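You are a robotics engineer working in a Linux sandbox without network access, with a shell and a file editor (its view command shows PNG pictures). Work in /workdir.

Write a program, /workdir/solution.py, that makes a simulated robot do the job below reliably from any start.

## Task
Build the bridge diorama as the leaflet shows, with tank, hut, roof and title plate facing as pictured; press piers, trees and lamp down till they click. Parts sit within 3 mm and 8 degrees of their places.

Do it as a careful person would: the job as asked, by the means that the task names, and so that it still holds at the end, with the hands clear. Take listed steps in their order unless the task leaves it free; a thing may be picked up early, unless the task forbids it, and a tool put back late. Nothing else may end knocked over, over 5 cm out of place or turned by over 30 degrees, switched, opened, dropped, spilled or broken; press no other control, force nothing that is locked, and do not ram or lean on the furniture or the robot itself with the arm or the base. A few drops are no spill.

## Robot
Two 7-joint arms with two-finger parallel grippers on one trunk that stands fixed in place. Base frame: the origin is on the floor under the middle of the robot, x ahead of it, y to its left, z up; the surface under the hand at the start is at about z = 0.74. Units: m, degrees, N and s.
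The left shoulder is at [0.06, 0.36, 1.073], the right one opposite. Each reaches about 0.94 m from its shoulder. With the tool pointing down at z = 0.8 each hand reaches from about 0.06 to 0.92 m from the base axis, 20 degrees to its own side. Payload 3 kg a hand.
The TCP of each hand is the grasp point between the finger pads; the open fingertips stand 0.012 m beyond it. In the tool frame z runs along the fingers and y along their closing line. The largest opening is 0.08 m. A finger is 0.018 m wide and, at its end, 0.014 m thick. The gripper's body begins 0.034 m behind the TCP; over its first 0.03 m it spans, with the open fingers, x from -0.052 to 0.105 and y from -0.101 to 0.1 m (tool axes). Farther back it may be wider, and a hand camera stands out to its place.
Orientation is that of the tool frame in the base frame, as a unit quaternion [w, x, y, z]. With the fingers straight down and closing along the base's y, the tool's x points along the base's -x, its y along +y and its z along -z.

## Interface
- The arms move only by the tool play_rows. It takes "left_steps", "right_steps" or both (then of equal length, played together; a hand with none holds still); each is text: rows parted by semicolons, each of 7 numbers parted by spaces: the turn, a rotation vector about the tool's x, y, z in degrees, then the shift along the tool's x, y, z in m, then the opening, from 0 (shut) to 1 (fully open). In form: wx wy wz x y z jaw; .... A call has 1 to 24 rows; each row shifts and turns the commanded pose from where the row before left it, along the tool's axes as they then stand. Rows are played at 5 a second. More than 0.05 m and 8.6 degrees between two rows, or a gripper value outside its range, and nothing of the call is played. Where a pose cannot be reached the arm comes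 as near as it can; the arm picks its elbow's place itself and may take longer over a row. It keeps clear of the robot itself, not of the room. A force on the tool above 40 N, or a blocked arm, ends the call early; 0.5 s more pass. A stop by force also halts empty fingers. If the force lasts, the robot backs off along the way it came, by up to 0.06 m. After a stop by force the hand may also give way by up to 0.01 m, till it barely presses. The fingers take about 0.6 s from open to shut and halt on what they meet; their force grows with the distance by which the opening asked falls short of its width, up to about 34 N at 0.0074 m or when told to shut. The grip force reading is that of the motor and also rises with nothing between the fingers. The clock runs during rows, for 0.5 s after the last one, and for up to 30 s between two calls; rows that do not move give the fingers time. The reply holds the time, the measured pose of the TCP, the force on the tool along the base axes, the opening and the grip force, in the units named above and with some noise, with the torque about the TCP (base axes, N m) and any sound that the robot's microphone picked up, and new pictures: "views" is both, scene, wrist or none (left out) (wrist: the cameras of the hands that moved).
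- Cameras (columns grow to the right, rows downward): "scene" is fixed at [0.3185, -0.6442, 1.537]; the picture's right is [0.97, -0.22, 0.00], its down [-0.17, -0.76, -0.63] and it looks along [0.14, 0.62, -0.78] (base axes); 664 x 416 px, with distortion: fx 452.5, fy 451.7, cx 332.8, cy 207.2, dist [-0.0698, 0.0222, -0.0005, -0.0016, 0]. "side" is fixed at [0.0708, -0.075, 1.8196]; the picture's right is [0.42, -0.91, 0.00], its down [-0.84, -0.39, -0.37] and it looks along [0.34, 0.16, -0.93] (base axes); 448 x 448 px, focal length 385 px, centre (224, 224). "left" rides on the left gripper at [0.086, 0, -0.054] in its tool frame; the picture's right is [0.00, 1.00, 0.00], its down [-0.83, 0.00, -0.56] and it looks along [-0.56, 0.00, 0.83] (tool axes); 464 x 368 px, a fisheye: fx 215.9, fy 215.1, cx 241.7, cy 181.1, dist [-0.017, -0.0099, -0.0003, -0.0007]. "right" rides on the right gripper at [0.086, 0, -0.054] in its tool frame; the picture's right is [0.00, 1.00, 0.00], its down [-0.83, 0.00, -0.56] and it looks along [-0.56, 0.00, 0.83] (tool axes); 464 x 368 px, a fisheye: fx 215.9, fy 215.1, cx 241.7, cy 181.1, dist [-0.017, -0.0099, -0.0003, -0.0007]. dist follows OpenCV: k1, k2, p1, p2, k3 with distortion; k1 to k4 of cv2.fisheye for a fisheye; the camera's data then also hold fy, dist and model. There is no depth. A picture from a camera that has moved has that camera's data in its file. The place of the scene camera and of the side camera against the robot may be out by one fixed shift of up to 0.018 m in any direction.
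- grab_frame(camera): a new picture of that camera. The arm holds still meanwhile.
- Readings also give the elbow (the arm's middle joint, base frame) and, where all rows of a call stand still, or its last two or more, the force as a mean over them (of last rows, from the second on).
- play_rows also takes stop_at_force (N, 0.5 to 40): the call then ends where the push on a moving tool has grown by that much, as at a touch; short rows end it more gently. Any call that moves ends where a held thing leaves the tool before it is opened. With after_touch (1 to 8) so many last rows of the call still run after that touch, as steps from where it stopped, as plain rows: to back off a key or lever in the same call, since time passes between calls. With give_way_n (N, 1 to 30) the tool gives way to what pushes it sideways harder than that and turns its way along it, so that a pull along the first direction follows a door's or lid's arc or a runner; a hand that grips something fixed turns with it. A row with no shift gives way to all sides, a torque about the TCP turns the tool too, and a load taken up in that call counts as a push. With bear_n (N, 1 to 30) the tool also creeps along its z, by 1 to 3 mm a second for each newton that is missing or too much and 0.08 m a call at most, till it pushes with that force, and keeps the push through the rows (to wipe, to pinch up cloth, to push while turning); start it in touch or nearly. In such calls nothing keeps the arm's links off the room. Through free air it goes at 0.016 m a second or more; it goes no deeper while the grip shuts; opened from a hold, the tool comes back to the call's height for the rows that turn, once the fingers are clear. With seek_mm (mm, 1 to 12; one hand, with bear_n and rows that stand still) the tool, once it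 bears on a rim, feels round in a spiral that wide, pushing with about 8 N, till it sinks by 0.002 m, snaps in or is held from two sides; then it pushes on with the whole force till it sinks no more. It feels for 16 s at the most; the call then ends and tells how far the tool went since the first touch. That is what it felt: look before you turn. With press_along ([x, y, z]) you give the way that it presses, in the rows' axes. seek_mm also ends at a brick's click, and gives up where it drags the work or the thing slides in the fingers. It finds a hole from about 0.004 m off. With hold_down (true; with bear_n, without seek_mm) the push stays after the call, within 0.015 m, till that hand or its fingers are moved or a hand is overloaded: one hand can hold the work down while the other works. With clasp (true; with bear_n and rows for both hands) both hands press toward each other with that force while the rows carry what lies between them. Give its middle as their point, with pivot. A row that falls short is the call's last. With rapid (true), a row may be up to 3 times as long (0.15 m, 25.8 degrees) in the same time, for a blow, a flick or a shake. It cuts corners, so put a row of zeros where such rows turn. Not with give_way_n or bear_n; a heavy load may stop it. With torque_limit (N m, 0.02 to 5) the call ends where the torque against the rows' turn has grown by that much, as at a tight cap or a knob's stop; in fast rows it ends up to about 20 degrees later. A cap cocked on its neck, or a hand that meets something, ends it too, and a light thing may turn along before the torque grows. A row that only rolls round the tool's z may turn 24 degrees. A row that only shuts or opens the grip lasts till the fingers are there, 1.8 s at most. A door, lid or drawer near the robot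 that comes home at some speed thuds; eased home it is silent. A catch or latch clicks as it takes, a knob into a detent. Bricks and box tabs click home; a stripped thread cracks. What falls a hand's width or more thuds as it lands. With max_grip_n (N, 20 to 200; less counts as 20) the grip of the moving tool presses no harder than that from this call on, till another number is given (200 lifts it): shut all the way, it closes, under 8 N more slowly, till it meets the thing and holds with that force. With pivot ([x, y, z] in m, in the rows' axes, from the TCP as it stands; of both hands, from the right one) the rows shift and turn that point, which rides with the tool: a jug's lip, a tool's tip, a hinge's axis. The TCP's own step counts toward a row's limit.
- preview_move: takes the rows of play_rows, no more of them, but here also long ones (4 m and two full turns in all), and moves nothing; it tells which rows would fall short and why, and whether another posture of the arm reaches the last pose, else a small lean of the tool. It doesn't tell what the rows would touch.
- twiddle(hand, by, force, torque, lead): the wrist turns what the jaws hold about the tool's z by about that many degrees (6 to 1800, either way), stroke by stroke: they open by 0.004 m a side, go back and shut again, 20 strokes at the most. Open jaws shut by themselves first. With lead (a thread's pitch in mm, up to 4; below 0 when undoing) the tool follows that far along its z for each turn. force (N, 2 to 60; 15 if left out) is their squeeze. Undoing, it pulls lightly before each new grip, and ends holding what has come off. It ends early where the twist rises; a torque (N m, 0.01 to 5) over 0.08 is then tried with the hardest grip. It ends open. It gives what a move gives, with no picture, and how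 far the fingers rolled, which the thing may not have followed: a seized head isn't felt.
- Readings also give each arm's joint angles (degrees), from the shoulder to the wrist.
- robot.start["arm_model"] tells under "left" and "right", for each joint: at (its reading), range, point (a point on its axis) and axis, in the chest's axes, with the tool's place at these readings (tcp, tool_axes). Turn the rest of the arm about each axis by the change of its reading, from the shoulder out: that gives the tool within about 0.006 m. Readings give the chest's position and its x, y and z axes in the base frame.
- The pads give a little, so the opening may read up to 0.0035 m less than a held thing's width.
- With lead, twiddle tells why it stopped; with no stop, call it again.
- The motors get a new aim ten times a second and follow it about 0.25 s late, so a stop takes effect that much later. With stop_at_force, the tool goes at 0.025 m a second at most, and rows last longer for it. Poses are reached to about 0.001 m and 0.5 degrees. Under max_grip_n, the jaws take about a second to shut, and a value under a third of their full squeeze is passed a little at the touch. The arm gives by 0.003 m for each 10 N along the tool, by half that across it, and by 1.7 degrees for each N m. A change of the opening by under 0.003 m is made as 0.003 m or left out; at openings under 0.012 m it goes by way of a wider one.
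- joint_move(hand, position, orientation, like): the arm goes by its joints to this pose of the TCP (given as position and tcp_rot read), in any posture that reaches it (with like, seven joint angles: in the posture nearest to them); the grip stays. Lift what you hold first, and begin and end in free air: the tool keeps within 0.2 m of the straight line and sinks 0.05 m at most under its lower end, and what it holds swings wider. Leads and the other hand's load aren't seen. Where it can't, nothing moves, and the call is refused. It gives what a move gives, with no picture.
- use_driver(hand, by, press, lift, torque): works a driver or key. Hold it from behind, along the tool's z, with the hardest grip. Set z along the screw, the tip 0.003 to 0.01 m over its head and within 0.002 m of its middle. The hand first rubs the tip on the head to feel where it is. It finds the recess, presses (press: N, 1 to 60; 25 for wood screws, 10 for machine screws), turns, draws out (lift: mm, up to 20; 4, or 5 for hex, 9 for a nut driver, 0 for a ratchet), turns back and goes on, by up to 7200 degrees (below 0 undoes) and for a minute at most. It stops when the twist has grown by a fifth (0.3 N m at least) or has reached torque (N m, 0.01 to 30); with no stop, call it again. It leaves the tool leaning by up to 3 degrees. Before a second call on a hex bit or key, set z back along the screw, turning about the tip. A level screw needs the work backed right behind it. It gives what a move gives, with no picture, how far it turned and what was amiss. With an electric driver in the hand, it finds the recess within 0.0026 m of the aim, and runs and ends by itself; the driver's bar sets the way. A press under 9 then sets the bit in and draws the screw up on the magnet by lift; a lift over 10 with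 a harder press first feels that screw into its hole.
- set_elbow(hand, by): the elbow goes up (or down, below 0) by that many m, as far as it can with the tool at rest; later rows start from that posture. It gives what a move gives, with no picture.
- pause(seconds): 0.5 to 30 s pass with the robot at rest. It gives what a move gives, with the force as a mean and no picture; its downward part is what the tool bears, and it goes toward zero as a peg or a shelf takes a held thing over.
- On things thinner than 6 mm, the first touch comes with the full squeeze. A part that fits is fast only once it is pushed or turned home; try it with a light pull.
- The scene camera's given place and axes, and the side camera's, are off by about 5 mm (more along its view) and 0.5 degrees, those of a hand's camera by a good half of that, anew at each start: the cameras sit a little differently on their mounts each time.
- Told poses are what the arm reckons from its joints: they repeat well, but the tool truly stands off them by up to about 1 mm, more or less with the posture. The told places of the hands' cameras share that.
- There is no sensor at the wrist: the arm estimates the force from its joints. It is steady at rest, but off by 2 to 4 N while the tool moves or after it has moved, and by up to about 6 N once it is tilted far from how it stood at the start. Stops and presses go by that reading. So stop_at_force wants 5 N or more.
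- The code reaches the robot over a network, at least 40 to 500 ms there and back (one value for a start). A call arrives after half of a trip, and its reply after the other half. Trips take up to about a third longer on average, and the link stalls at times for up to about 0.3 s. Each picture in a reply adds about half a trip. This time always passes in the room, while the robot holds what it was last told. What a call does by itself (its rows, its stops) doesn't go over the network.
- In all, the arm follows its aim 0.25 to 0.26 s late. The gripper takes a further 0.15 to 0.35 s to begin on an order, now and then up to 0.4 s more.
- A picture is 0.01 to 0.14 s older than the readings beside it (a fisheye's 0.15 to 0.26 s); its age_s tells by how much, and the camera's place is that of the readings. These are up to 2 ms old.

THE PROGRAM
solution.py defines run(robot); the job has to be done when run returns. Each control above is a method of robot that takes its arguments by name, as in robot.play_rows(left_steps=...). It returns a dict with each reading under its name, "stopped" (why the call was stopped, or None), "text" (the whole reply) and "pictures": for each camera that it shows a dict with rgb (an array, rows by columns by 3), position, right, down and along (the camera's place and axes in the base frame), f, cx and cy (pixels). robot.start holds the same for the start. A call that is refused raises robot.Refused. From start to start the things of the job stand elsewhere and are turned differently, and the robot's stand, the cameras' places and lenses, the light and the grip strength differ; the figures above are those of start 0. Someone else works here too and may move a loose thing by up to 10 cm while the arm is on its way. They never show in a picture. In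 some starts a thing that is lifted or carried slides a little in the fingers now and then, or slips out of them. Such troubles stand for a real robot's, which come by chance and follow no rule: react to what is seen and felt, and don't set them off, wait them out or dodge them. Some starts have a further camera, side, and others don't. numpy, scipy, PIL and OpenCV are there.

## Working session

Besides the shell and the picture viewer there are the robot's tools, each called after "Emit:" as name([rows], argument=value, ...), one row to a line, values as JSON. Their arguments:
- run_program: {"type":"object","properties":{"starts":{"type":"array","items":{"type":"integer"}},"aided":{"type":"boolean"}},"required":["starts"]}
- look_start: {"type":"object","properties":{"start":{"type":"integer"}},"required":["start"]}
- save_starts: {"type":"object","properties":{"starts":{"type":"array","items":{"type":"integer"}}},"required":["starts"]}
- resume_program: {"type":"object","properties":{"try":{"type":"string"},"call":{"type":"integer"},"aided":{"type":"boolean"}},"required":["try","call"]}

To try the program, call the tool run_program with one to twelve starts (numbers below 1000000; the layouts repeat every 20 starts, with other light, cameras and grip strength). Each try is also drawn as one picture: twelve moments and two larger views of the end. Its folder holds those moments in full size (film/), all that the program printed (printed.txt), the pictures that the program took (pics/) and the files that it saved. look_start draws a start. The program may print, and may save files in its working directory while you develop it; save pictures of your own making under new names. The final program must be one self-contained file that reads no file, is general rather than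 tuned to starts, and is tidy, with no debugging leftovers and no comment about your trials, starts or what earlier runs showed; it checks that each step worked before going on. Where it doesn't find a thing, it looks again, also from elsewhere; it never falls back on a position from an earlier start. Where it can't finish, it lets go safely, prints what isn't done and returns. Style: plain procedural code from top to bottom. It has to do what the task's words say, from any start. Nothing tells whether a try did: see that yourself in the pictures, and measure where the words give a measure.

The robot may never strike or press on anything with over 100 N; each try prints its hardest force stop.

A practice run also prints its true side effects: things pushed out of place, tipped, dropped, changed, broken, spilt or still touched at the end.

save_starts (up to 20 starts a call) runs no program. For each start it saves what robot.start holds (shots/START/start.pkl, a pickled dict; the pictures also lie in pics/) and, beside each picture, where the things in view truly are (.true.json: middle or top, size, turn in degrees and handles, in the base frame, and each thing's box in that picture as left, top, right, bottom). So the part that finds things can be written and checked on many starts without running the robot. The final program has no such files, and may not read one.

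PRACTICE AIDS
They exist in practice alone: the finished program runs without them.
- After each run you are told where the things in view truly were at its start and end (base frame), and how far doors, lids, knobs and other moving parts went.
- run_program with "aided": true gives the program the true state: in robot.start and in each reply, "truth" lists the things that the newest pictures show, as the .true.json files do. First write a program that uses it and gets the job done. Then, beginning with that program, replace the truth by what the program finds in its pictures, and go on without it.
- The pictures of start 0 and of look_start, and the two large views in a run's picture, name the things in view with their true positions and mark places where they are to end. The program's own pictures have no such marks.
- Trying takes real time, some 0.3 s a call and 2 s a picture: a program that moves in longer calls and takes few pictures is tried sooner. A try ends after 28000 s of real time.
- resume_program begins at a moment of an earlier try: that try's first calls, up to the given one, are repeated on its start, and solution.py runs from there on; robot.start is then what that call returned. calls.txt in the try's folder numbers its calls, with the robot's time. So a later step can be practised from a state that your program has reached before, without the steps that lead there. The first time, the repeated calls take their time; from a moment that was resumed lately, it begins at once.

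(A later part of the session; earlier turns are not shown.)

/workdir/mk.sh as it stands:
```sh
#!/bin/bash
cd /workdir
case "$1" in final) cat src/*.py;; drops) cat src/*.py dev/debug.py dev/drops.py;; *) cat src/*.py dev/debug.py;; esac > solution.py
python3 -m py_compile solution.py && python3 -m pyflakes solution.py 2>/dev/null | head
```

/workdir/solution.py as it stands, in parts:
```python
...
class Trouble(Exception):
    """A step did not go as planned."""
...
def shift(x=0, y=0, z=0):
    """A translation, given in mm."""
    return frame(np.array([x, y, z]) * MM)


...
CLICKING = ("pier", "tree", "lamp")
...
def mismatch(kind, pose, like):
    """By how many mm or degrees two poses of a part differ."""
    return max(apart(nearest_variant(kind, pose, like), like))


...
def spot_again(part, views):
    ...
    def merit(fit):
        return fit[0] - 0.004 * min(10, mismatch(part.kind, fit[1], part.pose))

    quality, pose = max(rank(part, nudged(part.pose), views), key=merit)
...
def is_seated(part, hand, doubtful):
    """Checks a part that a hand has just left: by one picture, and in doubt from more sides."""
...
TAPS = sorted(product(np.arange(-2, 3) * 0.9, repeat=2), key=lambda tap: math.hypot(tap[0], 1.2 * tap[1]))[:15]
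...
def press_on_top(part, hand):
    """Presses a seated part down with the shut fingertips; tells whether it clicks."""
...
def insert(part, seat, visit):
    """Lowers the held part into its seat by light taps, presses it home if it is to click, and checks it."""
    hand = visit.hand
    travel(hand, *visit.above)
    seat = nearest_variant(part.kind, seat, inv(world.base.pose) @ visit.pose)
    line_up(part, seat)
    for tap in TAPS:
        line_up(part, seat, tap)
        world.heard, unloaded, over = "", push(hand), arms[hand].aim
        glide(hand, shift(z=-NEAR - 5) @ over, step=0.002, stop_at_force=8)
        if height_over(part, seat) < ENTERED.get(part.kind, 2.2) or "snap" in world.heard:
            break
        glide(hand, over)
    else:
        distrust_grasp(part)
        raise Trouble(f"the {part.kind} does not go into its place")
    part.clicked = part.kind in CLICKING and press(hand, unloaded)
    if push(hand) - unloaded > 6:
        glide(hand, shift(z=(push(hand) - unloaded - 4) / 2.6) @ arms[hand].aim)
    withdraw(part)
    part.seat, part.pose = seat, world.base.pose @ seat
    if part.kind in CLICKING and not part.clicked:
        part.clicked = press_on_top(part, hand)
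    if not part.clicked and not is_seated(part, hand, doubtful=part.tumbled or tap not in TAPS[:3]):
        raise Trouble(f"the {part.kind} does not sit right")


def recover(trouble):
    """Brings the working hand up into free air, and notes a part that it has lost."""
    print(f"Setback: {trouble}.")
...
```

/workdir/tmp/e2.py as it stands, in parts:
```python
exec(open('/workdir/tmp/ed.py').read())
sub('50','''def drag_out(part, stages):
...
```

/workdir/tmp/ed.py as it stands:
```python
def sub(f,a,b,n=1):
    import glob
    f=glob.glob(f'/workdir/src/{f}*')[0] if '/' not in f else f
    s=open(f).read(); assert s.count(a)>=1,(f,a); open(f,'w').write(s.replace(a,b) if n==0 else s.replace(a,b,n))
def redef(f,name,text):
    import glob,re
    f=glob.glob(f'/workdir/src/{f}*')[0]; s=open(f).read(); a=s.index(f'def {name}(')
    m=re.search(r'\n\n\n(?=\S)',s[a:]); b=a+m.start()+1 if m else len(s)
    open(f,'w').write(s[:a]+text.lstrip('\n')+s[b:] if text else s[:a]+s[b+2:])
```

```bash
cd /workdir; export OMP_NUM_THREADS=1 OPENBLAS_NUM_THREADS=1
python3 - <<'E'
exec(open('/workdir/tmp/ed.py').read())
sub('60','''        part.clicked = press_on_top(part, hand)
        if not part.clicked:
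            part.seat, part.lost = None, True
            raise Trouble(f"the {part.kind} does not click home")
    if not part.clicked and not is_seated(part, hand, doubtful=part.tumbled or tap not in TAPS[:3]):
        raise Trouble(f"the {part.kind} does not sit right")
''','''        part.clicked = press_on_top(part, hand)
    if not part.clicked and not is_seated(part, hand, doubtful=part.tumbled or tap not in TAPS[:3]):
        raise Trouble(f"the {part.kind} does not sit right")
    if part.kind in CLICKING and not part.clicked:
        part.seat, part.pose, part.examined = None, shift(z=1.5) @ part.pose, True
        raise Trouble(f"the {part.kind} does not click home")
''')
E
./mk.sh; tail -14 runs/060_start157/solution.py | sed -n '/# fault injection/,$p' > dev/fault.py; cat dev/fault.py; cat dev/fault.py >> solution.py; python3 -m py_compile solution.py; grep -n "def shift" -A4 src/10*; grep -n "def obstacles" -A16 src/*.py; grep -n "def unclutter" -A12 src/*.py
```

```text
# fault injection: the first pier, lamp and tree are not pressed at their first try; the second pier is picked 3 mm off
_skipped = {}; _press = press; _insert = insert; _top = press_on_top; _close = close_on
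def insert(part, seat, visit):
    _skipped['now'] = part.kind in CLICKING and part.kind not in _skipped; _skipped[part.kind] = 1
    return _insert(part, seat, visit)
def press(hand, unloaded, m=FAR): return "snap" in world.heard if _skipped['now'] else _press(hand, unloaded, m)
def press_on_top(part, hand): return "snap" in world.heard if _skipped['now'] else _top(part, hand)
def close_on(part, hand, grasp, tool):
    if part.kind == 'pier' and grasp.final and any(t.clicked for t in world.things) and 'off' not in _skipped:
        _skipped['off'] = 1; tool = tool @ shift(x=3 if robot_sign() else -3); _say('  PICK OFF')
    return _close(part, hand, grasp, tool)
def robot_sign(): return world.base.pose[0, 3] > 0.55
15:def shift(x=0, y=0, z=0):
16-    """A translation, given in mm."""
17-    return frame(np.array([x, y, z]) * MM)
18-
19-
src/40_arm.py:89:def obstacles(without=None):
src/40_arm.py-90-    """Points on all that stands on the table."""
src/40_arm.py-91-    standing = [thing for thing in world.things if thing.name != getattr(without, "name", None) and not thing.hand]
src/40_arm.py-92-    return np.concatenate([world.clutter] + [apply(thing.pose, SHAPES[thing.kind].skin) for thing in standing])
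src/40_arm.py-93-
src/40_arm.py-94-
src/40_arm.py-95-def arm_clearance(hand, q, tree, in_transit=False, beside=PARKED):
src/40_arm.py-96-    """Least room round an arm per posture, the other arm standing beside it; in transit also round the hand."""
src/40_arm.py-97-    centres, radii = arm_balls(hand, q)
src/40_arm.py-98-    own = np.linalg.norm(centres[:, 9:17, None] - centres[:, None, :4], axis=3) - radii[9:17, None] - radii[:4]
src/40_arm.py-99-    span = slice(4, None if in_transit else 12)
src/40_arm.py-100-    room = np.minimum(tree.query(centres[:, span], distance_upper_bound=0.2)[0], centres[:, span, 2] - TABLE)
src/40_arm.py-101-    walls = (np.array([world.back, world.left]) + 0.01 - centres[:, span, :2]).min(2)
src/40_arm.py-102-    room = np.minimum.reduce([room, walls, centres[:, span, 1] - ARMS_RIGHT]) - radii[span]
src/40_arm.py-103-    if in_transit and arms[hand].load:
src/40_arm.py-104-        room = np.c_[room, centres[:, -1, :2] - (world.front, world.right)]
src/40_arm.py-105-    theirs, their_radii = arm_balls(other(hand), np.atleast_2d(beside))
src/34_find.py:371:def unclutter(part):
src/34_find.py-372-    """Forgets clutter that was mapped where a part turns out to lie."""
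src/34_find.py-373-    distance = cKDTree(apply(part.pose, SHAPES[part.kind].skin)[:, :2]).query(world.clutter[:, :2])[0]
src/34_find.py-374-    if distance.min(initial=FAR) < 5 * MM:
src/34_find.py-375-        world.clutter = world.clutter[distance > 25 * MM]
```

```bash
cd /workdir; export OMP_NUM_THREADS=1 OPENBLAS_NUM_THREADS=1
python3 - <<'E'
exec(open('/workdir/tmp/ed.py').read())
sub('45','''        return fit[0] - 0.004 * min(10, mismatch(part.kind, fit[1], part.pose))
''','''        off = mismatch(part.kind, fit[1], part.pose)
        return fit[0] - 0.004 * min(10, off) - 0.01 * part.sure * min(3, off)
''')
E
./mk.sh; cat dev/fault.py >> solution.py; python3 -m py_compile solution.py
```

```text
(no output)
```

Emit:
run_program(starts=[157,159], aided=true)

```text
start 157: the program ran to its end; ended at 943 s after 608 calls; force stops 0; side effects: none; picture: runs/061_start157/film.png
truly, at the start (base frame, m): diorama base middle [0.446, 0.19, 0.765], turned -85.0 degrees; bridge truss middle [0.546, 0.532, 0.757], turned -96.0 degrees; bridge truss middle [0.613, 0.451, 0.757], turned -89.0 degrees; bridge deck middle [0.471, 0.509, 0.745], turned 76.0 degrees; guard hut middle [0.396, -0.071, 0.757], turned -101.0 degrees; hut roof middle [0.29, -0.033, 0.751], turned -28.0 degrees; title plate middle [0.476, -0.276, 0.749], turned -109.0 degrees; forest green model middle [0.673, -0.213, 0.757], turned 2.0 degrees; bridge pier middle [0.357, 0.482, 0.75], turned -31.0 degrees; model tree middle [0.627, 0.034, 0.753], turned -79.0 degrees; bridge pier middle [0.286, 0.273, 0.75], turned -19.0 degrees; model tree middle [0.503, -0.118, 0.753], turned 140.0 degrees; model street lamp middle [0.291, 0.128, 0.748], turned -158.0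 degrees; blue retail carton middle [0.856, -0.203, 0.815], turned -92.0 degrees; blue retail carton middle [0.856, -0.2, 0.765], turned -88.0 degrees; blue retail carton middle [0.856, -0.394, 0.815], turned -89.0 degrees
truly, at the end (base frame, m): diorama base middle [0.446, 0.19, 0.765], turned -85.0 degrees; bridge truss middle [0.41, 0.187, 0.791], turned 95.0 degrees; bridge truss middle [0.482, 0.193, 0.791], turned 95.0 degrees; bridge deck middle [0.446, 0.19, 0.78], turned -85.0 degrees; guard hut middle [0.514, 0.076, 0.799], turned -85.0 degrees; hut roof middle [0.513, 0.075, 0.82], turned 95.0 degrees; title plate middle [0.374, 0.184, 0.763], turned -85.0 degrees; forest green model middle [0.447, 0.183, 0.798], turned -85.0 degrees; bridge pier middle [0.449, 0.15, 0.767], turned -85.0 degrees; model tree middle [0.38, 0.293, 0.822], turned -9.0 degrees; bridge pier middle [0.442, 0.23, 0.767], turned 95.0 degrees; model tree middle [0.492, 0.317, 0.822], turned 112.0 degrees; model street lamp middle [0.409, 0.084, 0.816], turned 171.0 degrees
truly, parts that move: green gift box lid flap turns from 90 (shut) to 0 (open) degrees: 0 at the start, 0 to 0 on the way, 0 at the end; green gift box lid turns from 90 (shut) to 0 (open) degrees: 0 at the start, 0 to 0 on the way, 0 at the end; green gift box left lid wing turns from 90 (shut) to 0 (open) degrees: 0 at the start, 0 to 0 on the way, 0 at the end; green gift box right lid wing turns from 90 (shut) to 0 (open) degrees: 0 at the start, 0 to 0 on the way, 0 at the end
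Setback: the pier does not click home.
Setback: the fingers met something beside the deck.
Setback: the lamp does not click home.
Setback: the tree does not click home.
The diorama is built.

start 159: the program ran to its end; ended at 887 s after 579 calls; force stops 0; side effects: none; picture: runs/061_start159/film.png
truly, at the start (base frame, m): diorama base middle [0.645, 0.088, 0.765], turned -91.0 degrees; bridge truss middle [0.69, 0.395, 0.757], turned -94.0 degrees; bridge truss middle [0.743, 0.412, 0.757], turned -100.0 degrees; bridge deck middle [0.556, 0.341, 0.745], turned 165.0 degrees; guard hut middle [0.505, 0.048, 0.757], turned 22.0 degrees; hut roof middle [0.863, -0.35, 0.751], turned 178.0 degrees; title plate middle [0.447, 0.129, 0.749], turned 53.0 degrees; forest green model middle [0.507, -0.368, 0.757], turned -146.0 degrees; bridge pier middle [0.553, 0.511, 0.75], turned -145.0 degrees; model tree middle [0.447, -0.086, 0.753], turned -116.0 degrees; bridge pier middle [0.462, 0.224, 0.75], turned -136.0 degrees; model tree middle [0.683, -0.151, 0.753], turned -132.0 degrees; model street lamp middle [0.649, -0.393, 0.748], turned 29.0 degrees; diorama leaflet middle [0.89, 0.051, 0.873], turned -98.0 degrees; blue retail carton middle [1.006, -0.303, 0.815], turned -92.0 degrees; blue retail carton middle [1.006, -0.3, 0.765], turned -88.0 degrees
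truly, at the end (base frame, m): diorama base middle [0.645, 0.088, 0.765], turned -91.0 degrees; bridge truss middle [0.681, 0.087, 0.791], turned 89.0 degrees; bridge truss middle [0.609, 0.089, 0.791], turned -91.0 degrees; bridge deck middle [0.646, 0.087, 0.78], turned 89.0 degrees; guard hut middle [0.701, -0.033, 0.799], turned -91.0 degrees; hut roof middle [0.701, -0.033, 0.82], turned -91.0 degrees; title plate middle [0.573, 0.089, 0.763], turned -91.0 degrees; forest green model middle [0.646, 0.081, 0.798], turned -91.0 degrees; bridge pier middle [0.645, 0.048, 0.767], turned -91.0 degrees; model tree middle [0.591, 0.196, 0.822], turned 120.0 degrees; bridge pier middle [0.646, 0.128, 0.767], turned 89.0 degrees; model tree middle [0.705, 0.209, 0.822], turned 106.0 degrees; model street lamp middle [0.598, -0.014, 0.816], turned -64.0 degrees
truly, parts that move: green gift box lid flap turns from 90 (shut) to 0 (open) degrees: 0 at the start, 0 to 0 on the way, 0 at the end; green gift box lid turns from 90 (shut) to 0 (open) degrees: 0 at the start, 0 to 0 on the way, 0 at the end; green gift box right lid wing turns from 90 (shut) to 0 (open) degrees: 0 at the start, 0 to 0 on the way, 0 at the end
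Setback: the pier does not click home.
Setback: the lamp does not click home.
Setback: the tree does not click home.
The diorama is built.
```

```bash
cd /workdir; grep -n -B14 -A22 "fingers met" runs/061_start157/log.txt | cut -c1-210; grep -n -A22 "lamp does not click" runs/061_start157/log.txt | cut -c1-210; grep -n -A16 "PICK OFF" runs/061_start159/log.txt | cut -c1-210
```

```text
42-[167 259s p33]   load gap 14.8 slid [ 0.   0.4 -0.7] est-true [0.5 0.3 0. ] yaw -0.4 tilt 0.2/0
43-[172 266s p33] PLAN pier cpu 0.5: insert l 0.2 w20 tilt0 at [397. 670.] gcost 0.0 sag 0 > l 0.8 w20 tilt0 at [449.9 150.4]
44-[177 273s p34]   spot pier True cpu 1.2 est-true [ 0.3  0.4 -0. ] yaw 0.1 tilt 0.0/0
45-[177 273s p34]   PICK OFF
46-[180 279s p34]     shut left gap 19.2
47-[181 281s p34]   pick True gap 19.2
48-[185 286s p35]   load gap 19.2 slid [-1.9 -0.1 -0.6] est-true [ 1.6  0.5 -1. ] yaw 0.4 tilt 0.1/0
49-[185 286s p35]     base est-true [0.2 0.4 0.5] yaw 0.4 tilt 0.0/0
50-[188 291s p36]   load gap 19.2 slid [-0.3  0.1 -0.2] est-true [ 2.9  0.4 -0. ] yaw 0.6 tilt 0.3/0
51-[188 291s p36]     base est-true [0.2 0.5 0.5] yaw 0.4 tilt 0.0/0
52-[190 295s p36]     TAP pier height 2.7 F [ 3.5  2.2 -0.9] TRUE off base-axes [ 0.1 -0.5  3. ] tap-axes [-0.5 -0.1] yaw 0.0 tilt 1
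53-[194 299s p36]     press True F 18.0 (unloaded 0.5)
54-[197 303s p36] PLAN deck cpu 0.4: insert l 0.1 w56 tilt0 at [471.2 509.7] gcost 0.0 sag 0 > l 0.1 w56 tilt0 at [446.2 190.5]
55-[202 310s p37]   spot deck True cpu 0.9 est-true [0.3 0.4 0.3] yaw 0.3 tilt 0.0/0
56:Setback: the fingers met something beside the deck.
57-[218 329s p41]   examined deck True cpu 5 at [471.3 509.4] est-true [0.  0.5 0.3] yaw -0.1 tilt 0.0/0
58-[218 329s p41] PLAN deck cpu 0.5: insert l 0.4 w56 tilt15 at [384.  470.5] gcost 0.3 sag 0 > l 0.2 w56 tilt15 at [446.2 190.5]
59-[223 339s p42]   spot deck True cpu 0.2 est-true [0.3 0.5 0.3] yaw -0.2 tilt 0.0/0
60-[226 344s p42]     shut left gap 55.5
61-[227 346s p42]   pick True gap 55.5
62-[230 349s p43]   load gap 55.1 slid [ 0.5  0.5 -3.8] est-true [0.4 0.9 1.2] yaw 0.5 tilt 0.2/0
63-[230 349s p43]     base est-true [-0.1  0.1  0.5] yaw 0.2 tilt 0.0/0
64-[233 353s p44]   load gap 55.1 slid [ 0.2 -0.3 -5. ] est-true [-0.1 -0.5  0.5] yaw 0.0 tilt 0.3/0
65-[233 353s p44]     base est-true [-0.   0.5  0.5] yaw 0.3 tilt 0.0/0
66-[235 357s p44]     TAP deck height 0.6 F [-0.9  3.4  0.7] TRUE off base-axes [0.  0.  0.7] tap-axes [0.0 0.0] yaw 0.0 tilt 0
67-[239 361s p45]     base est-true [0.  0.3 0.5] yaw 0.2 tilt 0.0/0
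68-[245 368s p47]     base est-true [-0.1  0.3  0.5] yaw 0.2 tilt 0.0/0
69-[245 368s p47]   SITS deck True est-true [-0.1  0.3 -0.7] yaw 0.2 tilt 0.0/0 TRUE on base [0. 0.] foot 34.0 mid 40.0 yaw 0.0 tilt 0
70-[245 368s p47]   SEATED deck True TRUE on base [0. 0.] foot 34.0 mid 40.0 yaw 0.0 tilt 0
71-[245 368s p47] PLAN tank cpu 0.3: insert r 0.1 w50 tilt0 at [ 672.3 -213.3] gcost 0.0 sag 0 > r 1.1 w50 tilt0 at [446.5 183.3]
72-[252 384s p48]   spot tank True cpu 0.7 est-true [ 0.2 -0.2 -0.9] yaw -0.1 tilt 0.0/0
73-[252 384s p48]   facing True est-true [ 0.2 -0.2 -0.9] yaw -0.1 tilt 0.0/0
74-[255 390s p48]     shut right gap 49.6
75-[256 391s p48]   pick True gap 49.6
76-[260 397s p49]   load gap 49.6 slid [-0.2  0.   0.8] est-true [0.1 0.1 0.3] yaw -0.6 tilt 0.1/0
77-[260 397s p49]     base est-true [0.2 0.2 0.5] yaw 0.1 tilt 0.0/0
78-[263 401s p50]   load gap 49.6 slid [-0.2  0.1  0.7] est-true [-0.2 -0.1 -0.5] yaw -0.0 tilt 0.2/0
167:Setback: the lamp does not click home.
168-[446 695s p80] PLAN lamp cpu 4.1: insert l 0.1 w4 tilt0 at [409.4  84.1] gcost 0.0 sag 0 > l 0.1 w4 tilt0 at [409.4  84.1]
169-[450 702s p81]   spot lamp True cpu 0.3 est-true [-0.5 -0.4  0. ]  tilt 0.0/0
170-[453 706s p81]     shut left gap 3.7
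171-[454 708s p81]   pick True gap 3.7
172-[457 710s p82]   load gap 3.7 slid [-0.1  0.1 -0.4] est-true [0.6 0.5 0.5]  tilt 0.1/0
173-[457 710s p82]     base est-true [-0.2  0.1  0.5] yaw 0.2 tilt 0.0/0
174-[460 714s p83]   load gap 3.7 slid [-0.1 -0.  -0.5] est-true [ 0.6  0.9 -0.2]  tilt 0.1/0
175-[460 714s p83]     base est-true [-0.1  0.2  0.5] yaw 0.3 tilt 0.0/0
176-[462 718s p83]     TAP lamp height 1.3 F [-2.3  2.9  1. ] TRUE off base-axes [ 0.4 -0.1  1.5] tap-axes [-0.3 -0.3] yaw -14.0 tilt 0
177-[464 720s p83]     press True F 9.9 (unloaded 0.9)
178-[467 725s p83] PLAN tree cpu 2.7: lay l 1.2 w27.99999999998663 tilt0 at [634.9  -3.9] gcost 0.0 sag 0 > l 0.0 w27.99999999998663 tilt0 at [510.  470.3]
179-[472 734s p84]   spot tree True cpu 0.9 est-true [-0.3  0.9  1.1]  tilt 88.0/90
180-[475 739s p84]     shut left gap 25.5
181-[476 740s p84]   pick True gap 25.5
182-[480 746s p85]   load gap 25.5 slid [ 0.1 -0.  -1.5] est-true [ 0.6 -0.4 -0.9]  tilt 88.2/90
183-[485 753s p85] PLAN tree cpu 1.9: lay l 0.1 w26 tilt38 at [510.  470.3] gcost 0.0 sag 0 > l 0.1 w26 tilt50 at [544.2 490. ]
184-[491 763s p86]   spot tree True cpu 0.7 est-true [ 0.2 -0.3  0.1]  tilt 88.0/90
185-[494 769s p86]     shut left gap 25.5
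186-[495 770s p86]   pick True gap 25.5
187-[500 778s p87]   load gap 25.5 slid [ 0.2 -0.3  0. ] est-true [ 0.7  0.3 -0.4]  tilt 0.1/2
188-[505 785s p87] PLAN tree cpu 1.6: insert l 0.0 w26 tilt15 at [544.2 490. ] gcost 0.3 sag 0 > l 0.3 w26 tilt15 at [380.2 292.6]
189-[510 794s p88]   spot tree True cpu 0.3 est-true [-0.2  0.3  0.5]  tilt 0.0/0
40:[163 250s p32]   PICK OFF
41-[166 255s p32]     shut left gap 19.3
42-[167 257s p32]   pick True gap 19.3
43-[171 262s p33]   load gap 19.3 slid [2.3 0.2 0.3] est-true [-1.1 -0.8  0.5] yaw -0.6 tilt 0.1/0
44-[171 262s p33]     base est-true [-1.6 -1.1  0.5] yaw 0.2 tilt 0.0/0
45-[174 266s p34]   load gap 19.3 slid [2.1 0.1 0.4] est-true [-1.5 -0.4 -0.2] yaw -0.0 tilt 0.2/0
46-[174 266s p34]     base est-true [-1.2 -0.8  0.5] yaw 0.3 tilt 0.0/0
47-[176 270s p34]     TAP pier height 2.3 F [ 0.8 -0.6 -1.1] TRUE off base-axes [-0.   0.7  2. ] tap-axes [0.7 0.0] yaw 1.0 tilt 1
48-[181 276s p34]     press True F 20.4 (unloaded -0.1)
49-[184 280s p34] PLAN deck cpu 0.4: insert l 0.1 w56 tilt0 at [555.7 340.6] gcost 0.0 sag 0 > l 0.1 w56 tilt0 at [643.8  87.2]
50-[189 286s p35]   spot deck True cpu 0.9 est-true [-0.3 -0.9  0.3] yaw -0.1 tilt 0.0/0
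51-[192 292s p35]     shut left gap 55.4
52-[193 293s p35]   pick True gap 55.4
53-[196 296s p36]   load gap 55.4 slid [ 0.2 -0.3  0.4] est-true [-1.  -0.4  0.9] yaw 0.4 tilt 0.3/0
54-[196 296s p36]     base est-true [-0.9 -1.4  0.5] yaw 0.2 tilt 0.0/0
55-[199 300s p37]   load gap 55.4 slid [ 0.  -0.3  0.6] est-true [-1.2 -0.8  0.6] yaw 0.1 tilt 0.2/1
56-[199 300s p37]     base est-true [-0.8 -1.3  0.5] yaw 0.2 tilt 0.0/0
```

```bash
cd /workdir; ./mk.sh final; cp solution.py tmp/final_v6.py; rm -rf src_bak11; cp -r src src_bak11; awk 'length>120' solution.py | wc -l; diff tmp/final_v4.py solution.py; grep -n -i "truth\|open(\|pickle\|debug" solution.py
```

```text
0
1295c1295,1296
<         return fit[0] - 0.004 * min(10, mismatch(part.kind, fit[1], part.pose))
---
>         off = mismatch(part.kind, fit[1], part.pose)
>         return fit[0] - 0.004 * min(10, off) - 0.01 * part.sure * min(3, off)
1808a1810,1811
> # A pier that lets the hand sink farther than this is sliding in the fingers, which would then strike its socket.
> CLICK_TRAVEL = {"pier": 2.2 * MM}
1888c1891
<     """A picture by which the held part's place in the fingers is measured; it may have slid far down."""
---
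>     """A picture by which the held part's place in the fingers is measured; it may be off its middle or far down."""
1895c1898,1899
<     slid_quality, slid = rank(part, [shift(z=-depth) @ part.pose for depth in (5, 9, 13)], [view], IN_FINGERS, axes)[0]
---
>     slides = [frame(1.5 * MM * side * level) for side in BOTH] + [shift(z=-depth) for depth in (5, 9, 13)]
>     slid_quality, slid = rank(part, [slide @ part.pose for slide in slides], [view], IN_FINGERS, axes)[0]
1976c1980
< def press(hand, unloaded):
---
> def press(hand, unloaded, most_travel=FAR):
1977a1982
>     lowest = tool_pose(hand)[2, 3] - most_travel
1979c1984
<         if "snap" in world.heard or push(hand) - unloaded > MOST_PUSH - 2:
---
>         if "snap" in world.heard or push(hand) - unloaded > MOST_PUSH - 2 or tool_pose(hand)[2, 3] < lowest:
2014c2019
<     part.clicked = part.kind in CLICKING and press(hand, unloaded)
---
>     part.clicked = part.kind in CLICKING and press(hand, unloaded, CLICK_TRAVEL.get(part.kind, FAR))
2022a2028,2030
>     if part.kind in CLICKING and not part.clicked:
>         part.seat, part.pose, part.examined = None, shift(z=1.5) @ part.pose, True
>         raise Trouble(f"the {part.kind} does not click home")
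2189d2196
<     undone += [f"the click of a {part.kind}" for part in fitted if part and part.kind in CLICKING and not part.clicked]
```

Emit:
run_program(starts=[170,171,172,173,174,175,176,177,178,179])

```text
start 170: the program ran to its end; ended at 996 s after 612 calls; force stops 0; side effects: none; picture: runs/062_start170/film.png
truly, at the start (base frame, m): diorama base middle [0.411, 0.05, 0.765], turned -90.0 degrees; bridge truss middle [0.498, 0.319, 0.757], turned -81.0 degrees; bridge truss middle [0.557, 0.403, 0.757], turned -107.0 degrees; bridge deck middle [0.379, 0.314, 0.745], turned -176.0 degrees; guard hut middle [0.242, 0.054, 0.757], turned 50.0 degrees; hut roof middle [0.366, -0.198, 0.751], turned -80.0 degrees; title plate middle [0.261, -0.02, 0.749], turned 169.0 degrees; forest green model middle [0.32, -0.381, 0.757], turned -75.0 degrees; bridge pier middle [0.245, 0.196, 0.75], turned -153.0 degrees; model tree middle [0.481, -0.157, 0.753], turned -58.0 degrees; bridge pier middle [0.272, 0.412, 0.75], turned -178.0 degrees; model tree middle [0.605, -0.229, 0.753], turned 2.0 degrees; model street lamp middle [0.455, -0.37, 0.748], turned -10.0 degrees; diorama leaflet middle [0.72, 0.056, 0.873], turned -86.0 degrees; yellow flock jar middle [0.786, 0.37, 0.776], turned -74.0 degrees; brown flock jar middle [0.798, 0.445, 0.776], turned -88.0 degrees
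truly, at the end (base frame, m): diorama base middle [0.411, 0.051, 0.765], turned -90.0 degrees; bridge truss middle [0.448, 0.051, 0.791], turned -90.0 degrees; bridge truss middle [0.375, 0.051, 0.791], turned 90.0 degrees; bridge deck middle [0.411, 0.051, 0.78], turned 90.0 degrees; guard hut middle [0.468, -0.07, 0.799], turned -90.0 degrees; hut roof middle [0.468, -0.07, 0.82], turned -90.0 degrees; title plate middle [0.339, 0.05, 0.763], turned -90.0 degrees; forest green model middle [0.411, 0.042, 0.798], turned -90.0 degrees; bridge pier middle [0.411, 0.091, 0.767], turned 90.0 degrees; model tree middle [0.355, 0.159, 0.822], turned -132.0 degrees; bridge pier middle [0.411, 0.011, 0.767], turned 90.0 degrees; model tree middle [0.469, 0.172, 0.822], turned 0.0 degrees; model street lamp middle [0.365, -0.051, 0.816], turned -30.0 degrees
truly, parts that move: green gift box lid flap turns from 90 (shut) to 0 (open) degrees: 0 at the start, 0 to 0 on the way, 0 at the end; green gift box left lid wing turns from 90 (shut) to 0 (open) degrees: 0 at the start, 0 to 0 on the way, 0 at the end; green gift box lid turns from 90 (shut) to 0 (open) degrees: 0 at the start, 0 to 0 on the way, 0 at the end
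Setback: the pier has slipped out of the fingers.
Setback: the tree has slipped out of the fingers.
The diorama is built.

start 171: the program ran to its end; ended at 923 s after 594 calls; force stops 0; side effects: none; picture: runs/062_start171/film.png
truly, at the start (base frame, m): diorama base middle [0.45, 0.227, 0.765], turned 109.0 degrees; bridge truss middle [0.484, 0.539, 0.757], turned -111.0 degrees; bridge truss middle [0.548, 0.517, 0.757], turned -95.0 degrees; bridge deck middle [0.396, 0.51, 0.745], turned -93.0 degrees; guard hut middle [0.255, 0.134, 0.757], turned 17.0 degrees; hut roof middle [0.49, -0.163, 0.751], turned -32.0 degrees; title plate middle [0.261, 0.046, 0.749], turned 26.0 degrees; forest green model middle [0.285, -0.143, 0.757], turned -31.0 degrees; bridge pier middle [0.253, 0.395, 0.75], turned 29.0 degrees; model tree middle [0.58, -0.266, 0.753], turned -90.0 degrees; bridge pier middle [0.322, 0.553, 0.75], turned -162.0 degrees; model tree middle [0.524, -0.258, 0.753], turned -97.0 degrees; model street lamp middle [0.35, -0.272, 0.748], turned -149.0 degrees; blue retail carton middle [0.806, -0.203, 0.815], turned -92.0 degrees; diorama leaflet middle [0.719, 0.244, 0.873], turned -88.0 degrees; blue retail carton middle [0.806, -0.2, 0.765], turned -88.0 degrees
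truly, at the end (base frame, m): diorama base middle [0.449, 0.228, 0.765], turned 109.0 degrees; bridge truss middle [0.483, 0.239, 0.791], turned -71.0 degrees; bridge truss middle [0.415, 0.216, 0.791], turned 109.0 degrees; bridge deck middle [0.45, 0.227, 0.78], turned -72.0 degrees; guard hut middle [0.357, 0.324, 0.799], turned 109.0 degrees; hut roof middle [0.357, 0.324, 0.82], turned 109.0 degrees; title plate middle [0.517, 0.251, 0.763], turned 109.0 degrees; forest green model middle [0.447, 0.235, 0.798], turned 108.0 degrees; bridge pier middle [0.462, 0.19, 0.767], turned 109.0 degrees; model tree middle [0.433, 0.094, 0.822], turned -12.0 degrees; bridge pier middle [0.437, 0.266, 0.767], turned 109.0 degrees; model tree middle [0.537, 0.143, 0.822], turned -1.0 degrees; model street lamp middle [0.461, 0.339, 0.816], turned 5.0 degrees
truly, parts that move: green gift box lid flap turns from 90 (shut) to 0 (open) degrees: 0 at the start, 0 to 0 on the way, 0 at the end; green gift box lid turns from 90 (shut) to 0 (open) degrees: 0 at the start, 0 to 0 on the way, 0 at the end; green gift box right lid wing turns from 90 (shut) to 0 (open) degrees: 0 at the start, 0 to 0 on the way, 0 at the end; green gift box left lid wing turns from 90 (shut) to 0 (open) degrees: 0 at the start, 0 to 0 on the way, 0 at the end
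Setback: the pier has slipped out of the fingers.
Setback: the truss has slipped out of the fingers.
The diorama is built.

start 172: the program ran to its end; ended at 910 s after 538 calls; force stops 0; side effects: none; picture: runs/062_start172/film.png
truly, at the start (base frame, m): diorama base middle [0.502, 0.133, 0.765], turned 91.0 degrees; bridge truss middle [0.686, 0.384, 0.757], turned -105.0 degrees; bridge truss middle [0.586, 0.468, 0.757], turned -80.0 degrees; bridge deck middle [0.428, 0.441, 0.745], turned 98.0 degrees; guard hut middle [0.582, -0.23, 0.757], turned 126.0 degrees; hut roof middle [0.4, -0.325, 0.751], turned 103.0 degrees; title plate middle [0.39, -0.246, 0.749], turned -160.0 degrees; forest green model middle [0.788, -0.304, 0.757], turned -116.0 degrees; bridge pier middle [0.351, 0.162, 0.75], turned 16.0 degrees; model tree middle [0.656, -0.374, 0.753], turned -58.0 degrees; bridge pier middle [0.346, 0.276, 0.75], turned -25.0 degrees; model tree middle [0.537, -0.113, 0.753], turned -44.0 degrees; model street lamp middle [0.581, -0.354, 0.748], turned 119.0 degrees; diorama leaflet middle [0.798, 0.034, 0.873], turned -104.0 degrees; blue retail carton middle [0.906, -0.303, 0.815], turned -92.0 degrees
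truly, at the end (base frame, m): diorama base middle [0.502, 0.133, 0.765], turned 92.0 degrees; bridge truss middle [0.466, 0.132, 0.791], turned -89.0 degrees; bridge truss middle [0.538, 0.135, 0.791], turned 92.0 degrees; bridge deck middle [0.503, 0.133, 0.78], turned 91.0 degrees; guard hut middle [0.442, 0.252, 0.799], turned 91.0 degrees; hut roof middle [0.442, 0.252, 0.82], turned 92.0 degrees; title plate middle [0.574, 0.135, 0.763], turned 91.0 degrees; forest green model middle [0.502, 0.141, 0.798], turned 92.0 degrees; bridge pier middle [0.503, 0.094, 0.767], turned 92.0 degrees; model tree middle [0.447, 0.01, 0.822], turned -28.0 degrees; bridge pier middle [0.501, 0.173, 0.767], turned 92.0 degrees; model tree middle [0.561, 0.027, 0.822], turned 44.0 degrees; model street lamp middle [0.545, 0.237, 0.816], turned 1.0 degrees
truly, parts that move: green gift box lid flap turns from 90 (shut) to 0 (open) degrees: 0 at the start, 0 to 0 on the way, 0 at the end; green gift box lid turns from 90 (shut) to 0 (open) degrees: 0 at the start, 0 to 0 on the way, 0 at the end; green gift box right lid wing turns from 90 (shut) to 0 (open) degrees: 0 at the start, 0 to 0 on the way, 0 at the end; green gift box left lid wing turns from 90 (shut) to 0 (open) degrees: 0 at the start, 0 to 0 on the way, 0 at the end
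The diorama is built.

start 173: the program ran to its end; ended at 830 s after 520 calls; force stops 0; side effects: none; picture: runs/062_start173/film.png
truly, at the start (base frame, m): diorama base middle [0.448, 0.222, 0.765], turned -107.0 degrees; bridge truss middle [0.48, 0.522, 0.757], turned -93.0 degrees; bridge truss middle [0.526, 0.503, 0.757], turned -104.0 degrees; bridge deck middle [0.407, 0.523, 0.745], turned -94.0 degrees; guard hut middle [0.238, 0.186, 0.757], turned -180.0 degrees; hut roof middle [0.36, -0.072, 0.751], turned -41.0 degrees; title plate middle [0.393, -0.168, 0.749], turned 167.0 degrees; forest green model middle [0.446, -0.313, 0.757], turned 145.0 degrees; bridge pier middle [0.257, 0.348, 0.75], turned -43.0 degrees; model tree middle [0.242, -0.117, 0.753], turned -116.0 degrees; bridge pier middle [0.305, 0.465, 0.75], turned -23.0 degrees; model tree middle [0.657, -0.12, 0.753], turned -159.0 degrees; model street lamp middle [0.488, -0.048, 0.748], turned -100.0 degrees; diorama leaflet middle [0.72, 0.247, 0.873], turned -89.0 degrees; blue retail carton middle [0.806, -0.203, 0.815], turned -92.0 degrees; blue retail carton middle [0.806, -0.2, 0.765], turned -88.0 degrees
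truly, at the end (base frame, m): diorama base middle [0.448, 0.222, 0.765], turned -107.0 degrees; bridge truss middle [0.414, 0.232, 0.791], turned 73.0 degrees; bridge truss middle [0.483, 0.211, 0.791], turned 73.0 degrees; bridge deck middle [0.448, 0.222, 0.78], turned 73.0 degrees; guard hut middle [0.469, 0.091, 0.799], turned -106.0 degrees; hut roof middle [0.468, 0.091, 0.82], turned 74.0 degrees; title plate middle [0.379, 0.243, 0.763], turned -107.0 degrees; forest green model middle [0.446, 0.215, 0.798], turned -107.0 degrees; bridge pier middle [0.459, 0.26, 0.767], turned 73.0 degrees; model tree middle [0.425, 0.341, 0.822], turned -137.0 degrees; bridge pier middle [0.437, 0.184, 0.767], turned -106.0 degrees; model tree middle [0.538, 0.322, 0.822], turned 115.0 degrees; model street lamp middle [0.375, 0.137, 0.816], turned 16.0 degrees
truly, parts that move: green gift box lid flap turns from 90 (shut) to 0 (open) degrees: 0 at the start, 0 to 0 on the way, 0 at the end; green gift box lid turns from 90 (shut) to 0 (open) degrees: 0 at the start, 0 to 0 on the way, 0 at the end; green gift box right lid wing turns from 90 (shut) to 0 (open) degrees: 0 at the start, 0 to 0 on the way, 0 at the end
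The diorama is built.

start 174: the program ran to its end; ended at 935 s after 542 calls; force stops 0; side effects: none; picture: runs/062_start174/film.png
truly, at the start (base frame, m): diorama base middle [0.486, 0.006, 0.765], turned -89.0 degrees; bridge truss middle [0.53, 0.339, 0.757], turned -102.0 degrees; bridge truss middle [0.606, 0.328, 0.757], turned -80.0 degrees; bridge deck middle [0.445, 0.322, 0.745], turned -77.0 degrees; guard hut middle [0.321, 0.023, 0.757], turned -179.0 degrees; hut roof middle [0.484, -0.234, 0.751], turned 125.0 degrees; title plate middle [0.329, -0.196, 0.749], turned 120.0 degrees; forest green model middle [0.363, -0.468, 0.757], turned -22.0 degrees; bridge pier middle [0.343, 0.421, 0.75], turned 144.0 degrees; model tree middle [0.632, -0.425, 0.753], turned -91.0 degrees; bridge pier middle [0.323, 0.207, 0.75], turned -80.0 degrees; model tree middle [0.32, -0.299, 0.753], turned 4.0 degrees; model street lamp middle [0.489, -0.319, 0.748], turned 121.0 degrees; blue retail carton middle [0.856, -0.403, 0.815], turned -92.0 degrees; blue retail carton middle [0.856, -0.4, 0.765], turned -88.0 degrees; diorama leaflet middle [0.781, 0.046, 0.873], turned -80.0 degrees
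truly, at the end (base frame, m): diorama base middle [0.486, 0.005, 0.765], turned -89.0 degrees; bridge truss middle [0.45, 0.004, 0.791], turned 92.0 degrees; bridge truss middle [0.523, 0.006, 0.791], turned 91.0 degrees; bridge deck middle [0.487, 0.005, 0.78], turned -89.0 degrees; guard hut middle [0.546, -0.114, 0.799], turned -89.0 degrees; hut roof middle [0.546, -0.114, 0.82], turned 91.0 degrees; title plate middle [0.414, 0.004, 0.763], turned -89.0 degrees; forest green model middle [0.488, -0.003, 0.798], turned -89.0 degrees; bridge pier middle [0.487, -0.035, 0.767], turned -89.0 degrees; model tree middle [0.542, 0.129, 0.822], turned 106.0 degrees; bridge pier middle [0.486, 0.045, 0.767], turned -89.0 degrees; model tree middle [0.428, 0.112, 0.822], turned 168.0 degrees; model street lamp middle [0.443, -0.098, 0.816], turned 151.0 degrees
truly, parts that move: green gift box lid flap turns from 90 (shut) to 0 (open) degrees: 0 at the start, 0 to 0 on the way, 0 at the end; green gift box lid turns from 90 (shut) to 0 (open) degrees: 0 at the start, 0 to 0 on the way, 0 at the end; green gift box right lid wing turns from 90 (shut) to 0 (open) degrees: 0 at the start, 0 to 0 on the way, 0 at the end; green gift box left lid wing turns from 90 (shut) to 0 (open) degrees: 0 at the start, 0 to 0 on the way, 0 at the end
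Setback: the truss has slipped out of the fingers.
The diorama is built.

start 175: the program ran to its end; ended at 901 s after 579 calls; force stops 0; side effects: none; picture: runs/062_start175/film.png
truly, at the start (base frame, m): diorama base middle [0.466, 0.08, 0.765], turned -97.0 degrees; bridge truss middle [0.644, 0.365, 0.757], turned -82.0 degrees; bridge truss middle [0.731, 0.393, 0.757], turned -96.0 degrees; bridge deck middle [0.553, 0.374, 0.745], turned -71.0 degrees; guard hut middle [0.834, -0.387, 0.757], turned 179.0 degrees; hut roof middle [0.634, -0.037, 0.751], turned -170.0 degrees; title plate middle [0.524, -0.133, 0.749], turned 13.0 degrees; forest green model middle [0.486, -0.281, 0.757], turned -113.0 degrees; bridge pier middle [0.433, 0.379, 0.75], turned 83.0 degrees; model tree middle [0.664, -0.254, 0.753], turned 54.0 degrees; bridge pier middle [0.661, 0.229, 0.75], turned 94.0 degrees; model tree middle [0.625, -0.122, 0.753], turned 91.0 degrees; model street lamp middle [0.756, -0.372, 0.748], turned -86.0 degrees; diorama leaflet middle [0.868, 0.022, 0.873], turned -101.0 degrees; blue retail carton middle [0.956, -0.353, 0.815], turned -92.0 degrees
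truly, at the end (base frame, m): diorama base middle [0.43, 0.12, 0.765], turned -97.0 degrees; bridge truss middle [0.465, 0.116, 0.791], turned -96.0 degrees; bridge truss middle [0.394, 0.124, 0.791], turned -97.0 degrees; bridge deck middle [0.43, 0.12, 0.78], turned -97.0 degrees; guard hut middle [0.473, -0.005, 0.799], turned -97.0 degrees; hut roof middle [0.473, -0.005, 0.82], turned 83.0 degrees; title plate middle [0.358, 0.129, 0.763], turned -96.0 degrees; forest green model middle [0.43, 0.113, 0.798], turned -97.0 degrees; bridge pier middle [0.434, 0.16, 0.767], turned -96.0 degrees; model tree middle [0.501, 0.235, 0.822], turned -96.0 degrees; bridge pier middle [0.425, 0.08, 0.767], turned -96.0 degrees; model tree middle [0.387, 0.234, 0.822], turned -7.0 degrees; model street lamp middle [0.373, 0.024, 0.816], turned -28.0 degrees
truly, parts that move: green gift box lid flap turns from 90 (shut) to 0 (open) degrees: 0 at the start, 0 to 0 on the way, 0 at the end
The diorama is built.

start 176: the program ran to its end; ended at 797 s after 490 calls; force stops 0; side effects: none; picture: runs/062_start176/film.png
truly, at the start (base frame, m): diorama base middle [0.411, 0.1, 0.765], turned -90.0 degrees; bridge truss middle [0.583, 0.314, 0.757], turned -84.0 degrees; bridge truss middle [0.508, 0.445, 0.757], turned -110.0 degrees; bridge deck middle [0.384, 0.406, 0.745], turned 100.0 degrees; guard hut middle [0.573, -0.407, 0.757], turned -47.0 degrees; hut roof middle [0.504, -0.261, 0.751], turned -114.0 degrees; title plate middle [0.235, -0.261, 0.749], turned 114.0 degrees; forest green model middle [0.252, 0.05, 0.757], turned 81.0 degrees; bridge pier middle [0.258, 0.267, 0.75], turned 64.0 degrees; model tree middle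 [0.552, 0.051, 0.753], turned -128.0 degrees; bridge pier middle [0.277, 0.397, 0.75], turned -130.0 degrees; model tree middle [0.395, -0.312, 0.753], turned 146.0 degrees; model street lamp middle [0.47, -0.191, 0.748], turned -31.0 degrees; blue retail carton middle [0.806, -0.303, 0.815], turned -92.0 degrees; blue retail carton middle [0.806, -0.3, 0.765], turned -88.0 degrees; diorama leaflet middle [0.724, 0.098, 0.873], turned -90.0 degrees
truly, at the end (base frame, m): diorama base middle [0.411, 0.1, 0.765], turned -90.0 degrees; bridge truss middle [0.447, 0.1, 0.791], turned 90.0 degrees; bridge truss middle [0.375, 0.099, 0.791], turned 90.0 degrees; bridge deck middle [0.411, 0.1, 0.78], turned 90.0 degrees; guard hut middle [0.468, -0.02, 0.799], turned -90.0 degrees; hut roof middle [0.468, -0.02, 0.82], turned -90.0 degrees; title plate middle [0.339, 0.1, 0.763], turned -90.0 degrees; forest green model middle [0.411, 0.092, 0.798], turned -90.0 degrees; bridge pier middle [0.411, 0.14, 0.767], turned 90.0 degrees; model tree middle [0.355, 0.208, 0.822], turned 13.0 degrees; bridge pier middle [0.411, 0.06, 0.767], turned -90.0 degrees; model tree middle [0.469, 0.222, 0.822], turned 0.0 degrees; model street lamp middle [0.365, -0.002, 0.816], turned -150.0 degrees
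truly, parts that move: green gift box lid flap turns from 90 (shut) to 0 (open) degrees: 0 at the start, 0 to 0 on the way, 0 at the end
The diorama is built.

start 177: the program ran to its end; ended at 905 s after 533 calls; force stops 0; side effects: none; picture: runs/062_start177/film.png
truly, at the start (base frame, m): diorama base middle [0.446, 0.19, 0.765], turned -85.0 degrees; bridge truss middle [0.546, 0.532, 0.757], turned -96.0 degrees; bridge truss middle [0.613, 0.451, 0.757], turned -89.0 degrees; bridge deck middle [0.471, 0.509, 0.745], turned 76.0 degrees; guard hut middle [0.396, -0.071, 0.757], turned -101.0 degrees; hut roof middle [0.29, -0.033, 0.751], turned -28.0 degrees; title plate middle [0.476, -0.276, 0.749], turned -109.0 degrees; forest green model middle [0.673, -0.213, 0.757], turned 2.0 degrees; bridge pier middle [0.357, 0.482, 0.75], turned -31.0 degrees; model tree middle [0.627, 0.034, 0.753], turned -79.0 degrees; bridge pier middle [0.286, 0.273, 0.75], turned -19.0 degrees; model tree middle [0.503, -0.118, 0.753], turned 140.0 degrees; model street lamp middle [0.291, 0.128, 0.748], turned -158.0 degrees; diorama leaflet middle [0.783, 0.22, 0.873], turned -85.0 degrees; blue retail carton middle [0.856, -0.203, 0.815], turned -92.0 degrees
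truly, at the end (base frame, m): diorama base middle [0.446, 0.19, 0.765], turned -85.0 degrees; bridge truss middle [0.41, 0.187, 0.791], turned 95.0 degrees; bridge truss middle [0.482, 0.193, 0.791], turned 95.0 degrees; bridge deck middle [0.445, 0.191, 0.78], turned -85.0 degrees; guard hut middle [0.514, 0.075, 0.799], turned -85.0 degrees; hut roof middle [0.514, 0.075, 0.82], turned 95.0 degrees; title plate middle [0.374, 0.184, 0.763], turned -85.0 degrees; forest green model middle [0.447, 0.183, 0.798], turned -85.0 degrees; bridge pier middle [0.449, 0.15, 0.767], turned -85.0 degrees; model tree middle [0.38, 0.293, 0.822], turned 18.0 degrees; bridge pier middle [0.442, 0.23, 0.767], turned 95.0 degrees; model tree middle [0.492, 0.317, 0.822], turned 6.0 degrees; model street lamp middle [0.409, 0.084, 0.816], turned -15.0 degrees
truly, parts that move: green gift box lid flap turns from 90 (shut) to 0 (open) degrees: 0 at the start, 0 to 0 on the way, 0 at the end; green gift box lid turns from 90 (shut) to 0 (open) degrees: 0 at the start, 0 to 0 on the way, 0 at the end; green gift box left lid wing turns from 90 (shut) to 0 (open) degrees: 0 at the start, 0 to 0 on the way, 0 at the end; green gift box right lid wing turns from 90 (shut) to 0 (open) degrees: 0 at the start, 0 to 0 on the way, 0 at the end
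The diorama is built.

start 178: the program ran to its end; ended at 989 s after 533 calls; force stops 0; side effects: none; picture: runs/062_start178/film.png
truly, at the start (base frame, m): diorama base middle [0.563, 0.103, 0.765], turned -86.0 degrees; bridge truss middle [0.584, 0.382, 0.757], turned -97.0 degrees; bridge truss middle [0.629, 0.409, 0.757], turned -91.0 degrees; bridge deck middle [0.401, 0.461, 0.745], turned -154.0 degrees; guard hut middle [0.474, -0.134, 0.757], turned -11.0 degrees; hut roof middle [0.406, 0.022, 0.751], turned -70.0 degrees; title plate middle [0.324, -0.312, 0.749], turned 92.0 degrees; forest green model middle [0.431, -0.235, 0.757], turned 180.0 degrees; bridge pier middle [0.38, 0.308, 0.75], turned -114.0 degrees; model tree middle [0.393, -0.146, 0.753], turned -95.0 degrees; bridge pier middle [0.37, 0.144, 0.75], turned -46.0 degrees; model tree middle [0.525, -0.335, 0.753], turned -95.0 degrees; model street lamp middle [0.606, -0.175, 0.748], turned -67.0 degrees; diorama leaflet middle [0.795, 0.143, 0.873], turned -91.0 degrees; blue retail carton middle [0.906, -0.303, 0.815], turned -92.0 degrees; blue retail carton middle [0.906, -0.3, 0.765], turned -88.0 degrees
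truly, at the end (base frame, m): diorama base middle [0.563, 0.102, 0.765], turned -86.0 degrees; bridge truss middle [0.599, 0.105, 0.791], turned 94.0 degrees; bridge truss middle [0.528, 0.1, 0.791], turned 94.0 degrees; bridge deck middle [0.564, 0.102, 0.78], turned -86.0 degrees; guard hut middle [0.628, -0.014, 0.799], turned -86.0 degrees; hut roof middle [0.627, -0.014, 0.82], turned 94.0 degrees; title plate middle [0.492, 0.098, 0.763], turned -87.0 degrees; forest green model middle [0.564, 0.095, 0.798], turned -87.0 degrees; bridge pier middle [0.566, 0.063, 0.767], turned 94.0 degrees; model tree middle [0.501, 0.207, 0.822], turned 75.0 degrees; bridge pier middle [0.561, 0.142, 0.767], turned -86.0 degrees; model tree middle [0.614, 0.228, 0.822], turned -133.0 degrees; model street lamp middle [0.524, -0.002, 0.816], turned -24.0 degrees
truly, parts that move: green gift box lid flap turns from 90 (shut) to 0 (open) degrees: 0 at the start, 0 to 0 on the way, 0 at the end; green gift box left lid wing turns from 90 (shut) to 0 (open) degrees: 0 at the start, 0 to 0 on the way, 0 at the end
Setback: the tank has slipped out of the fingers.
Setback: the tank has slipped out of the fingers.
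The diorama is built.

start 179: the program ran to its end; ended at 1289 s after 670 calls; force stops 0; side effects: none; picture: runs/062_start179/film.png
truly, at the start (base frame, m): diorama base middle [0.645, 0.088, 0.765], turned -91.0 degrees; bridge truss middle [0.69, 0.395, 0.757], turned -94.0 degrees; bridge truss middle [0.743, 0.412, 0.757], turned -100.0 degrees; bridge deck middle [0.556, 0.341, 0.745], turned 165.0 degrees; guard hut middle [0.505, 0.048, 0.757], turned 22.0 degrees; hut roof middle [0.863, -0.35, 0.751], turned 178.0 degrees; title plate middle [0.447, 0.129, 0.749], turned 53.0 degrees; forest green model middle [0.507, -0.368, 0.757], turned -146.0 degrees; bridge pier middle [0.553, 0.511, 0.75], turned -145.0 degrees; model tree middle [0.447, -0.086, 0.753], turned -116.0 degrees; bridge pier middle [0.462, 0.224, 0.75], turned -136.0 degrees; model tree middle [0.683, -0.151, 0.753], turned -132.0 degrees; model street lamp middle [0.649, -0.393, 0.748], turned 29.0 degrees; diorama leaflet middle [0.89, 0.051, 0.873], turned -98.0 degrees; blue retail carton middle [1.006, -0.303, 0.815], turned -92.0 degrees
truly, at the end (base frame, m): diorama base middle [0.645, 0.087, 0.765], turned -91.0 degrees; bridge truss middle [0.681, 0.086, 0.791], turned 89.0 degrees; bridge truss middle [0.609, 0.088, 0.791], turned -91.0 degrees; bridge deck middle [0.645, 0.087, 0.78], turned 89.0 degrees; guard hut middle [0.7, -0.034, 0.799], turned -91.0 degrees; hut roof middle [0.7, -0.034, 0.82], turned 89.0 degrees; title plate middle [0.573, 0.089, 0.763], turned -90.0 degrees; forest green model middle [0.645, 0.081, 0.798], turned -91.0 degrees; bridge pier middle [0.644, 0.047, 0.767], turned 89.0 degrees; model tree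 middle [0.59, 0.196, 0.822], turned 111.0 degrees; bridge pier middle [0.645, 0.127, 0.767], turned 89.0 degrees; model tree middle [0.704, 0.209, 0.822], turned 134.0 degrees; model street lamp middle [0.598, -0.014, 0.816], turned 147.0 degrees
truly, parts that move: green gift box lid flap turns from 90 (shut) to 0 (open) degrees: 0 at the start, 0 to 0 on the way, 0 at the end; green gift box left lid wing turns from 90 (shut) to 0 (open) degrees: 0 at the start, 0 to 0 on the way, 0 at the end; green gift box lid turns from 90 (shut) to 0 (open) degrees: 0 at the start, 0 to 0 on the way, 0 at the end; green gift box right lid wing turns from 90 (shut) to 0 (open) degrees: 0 at the start, 0 to 0 on the way, 0 at the end
Setback: the pier has slipped out of the fingers.
Setback: the pier is not where it was.
Setback: the roof has slipped out of the fingers.
The diorama is built.
```

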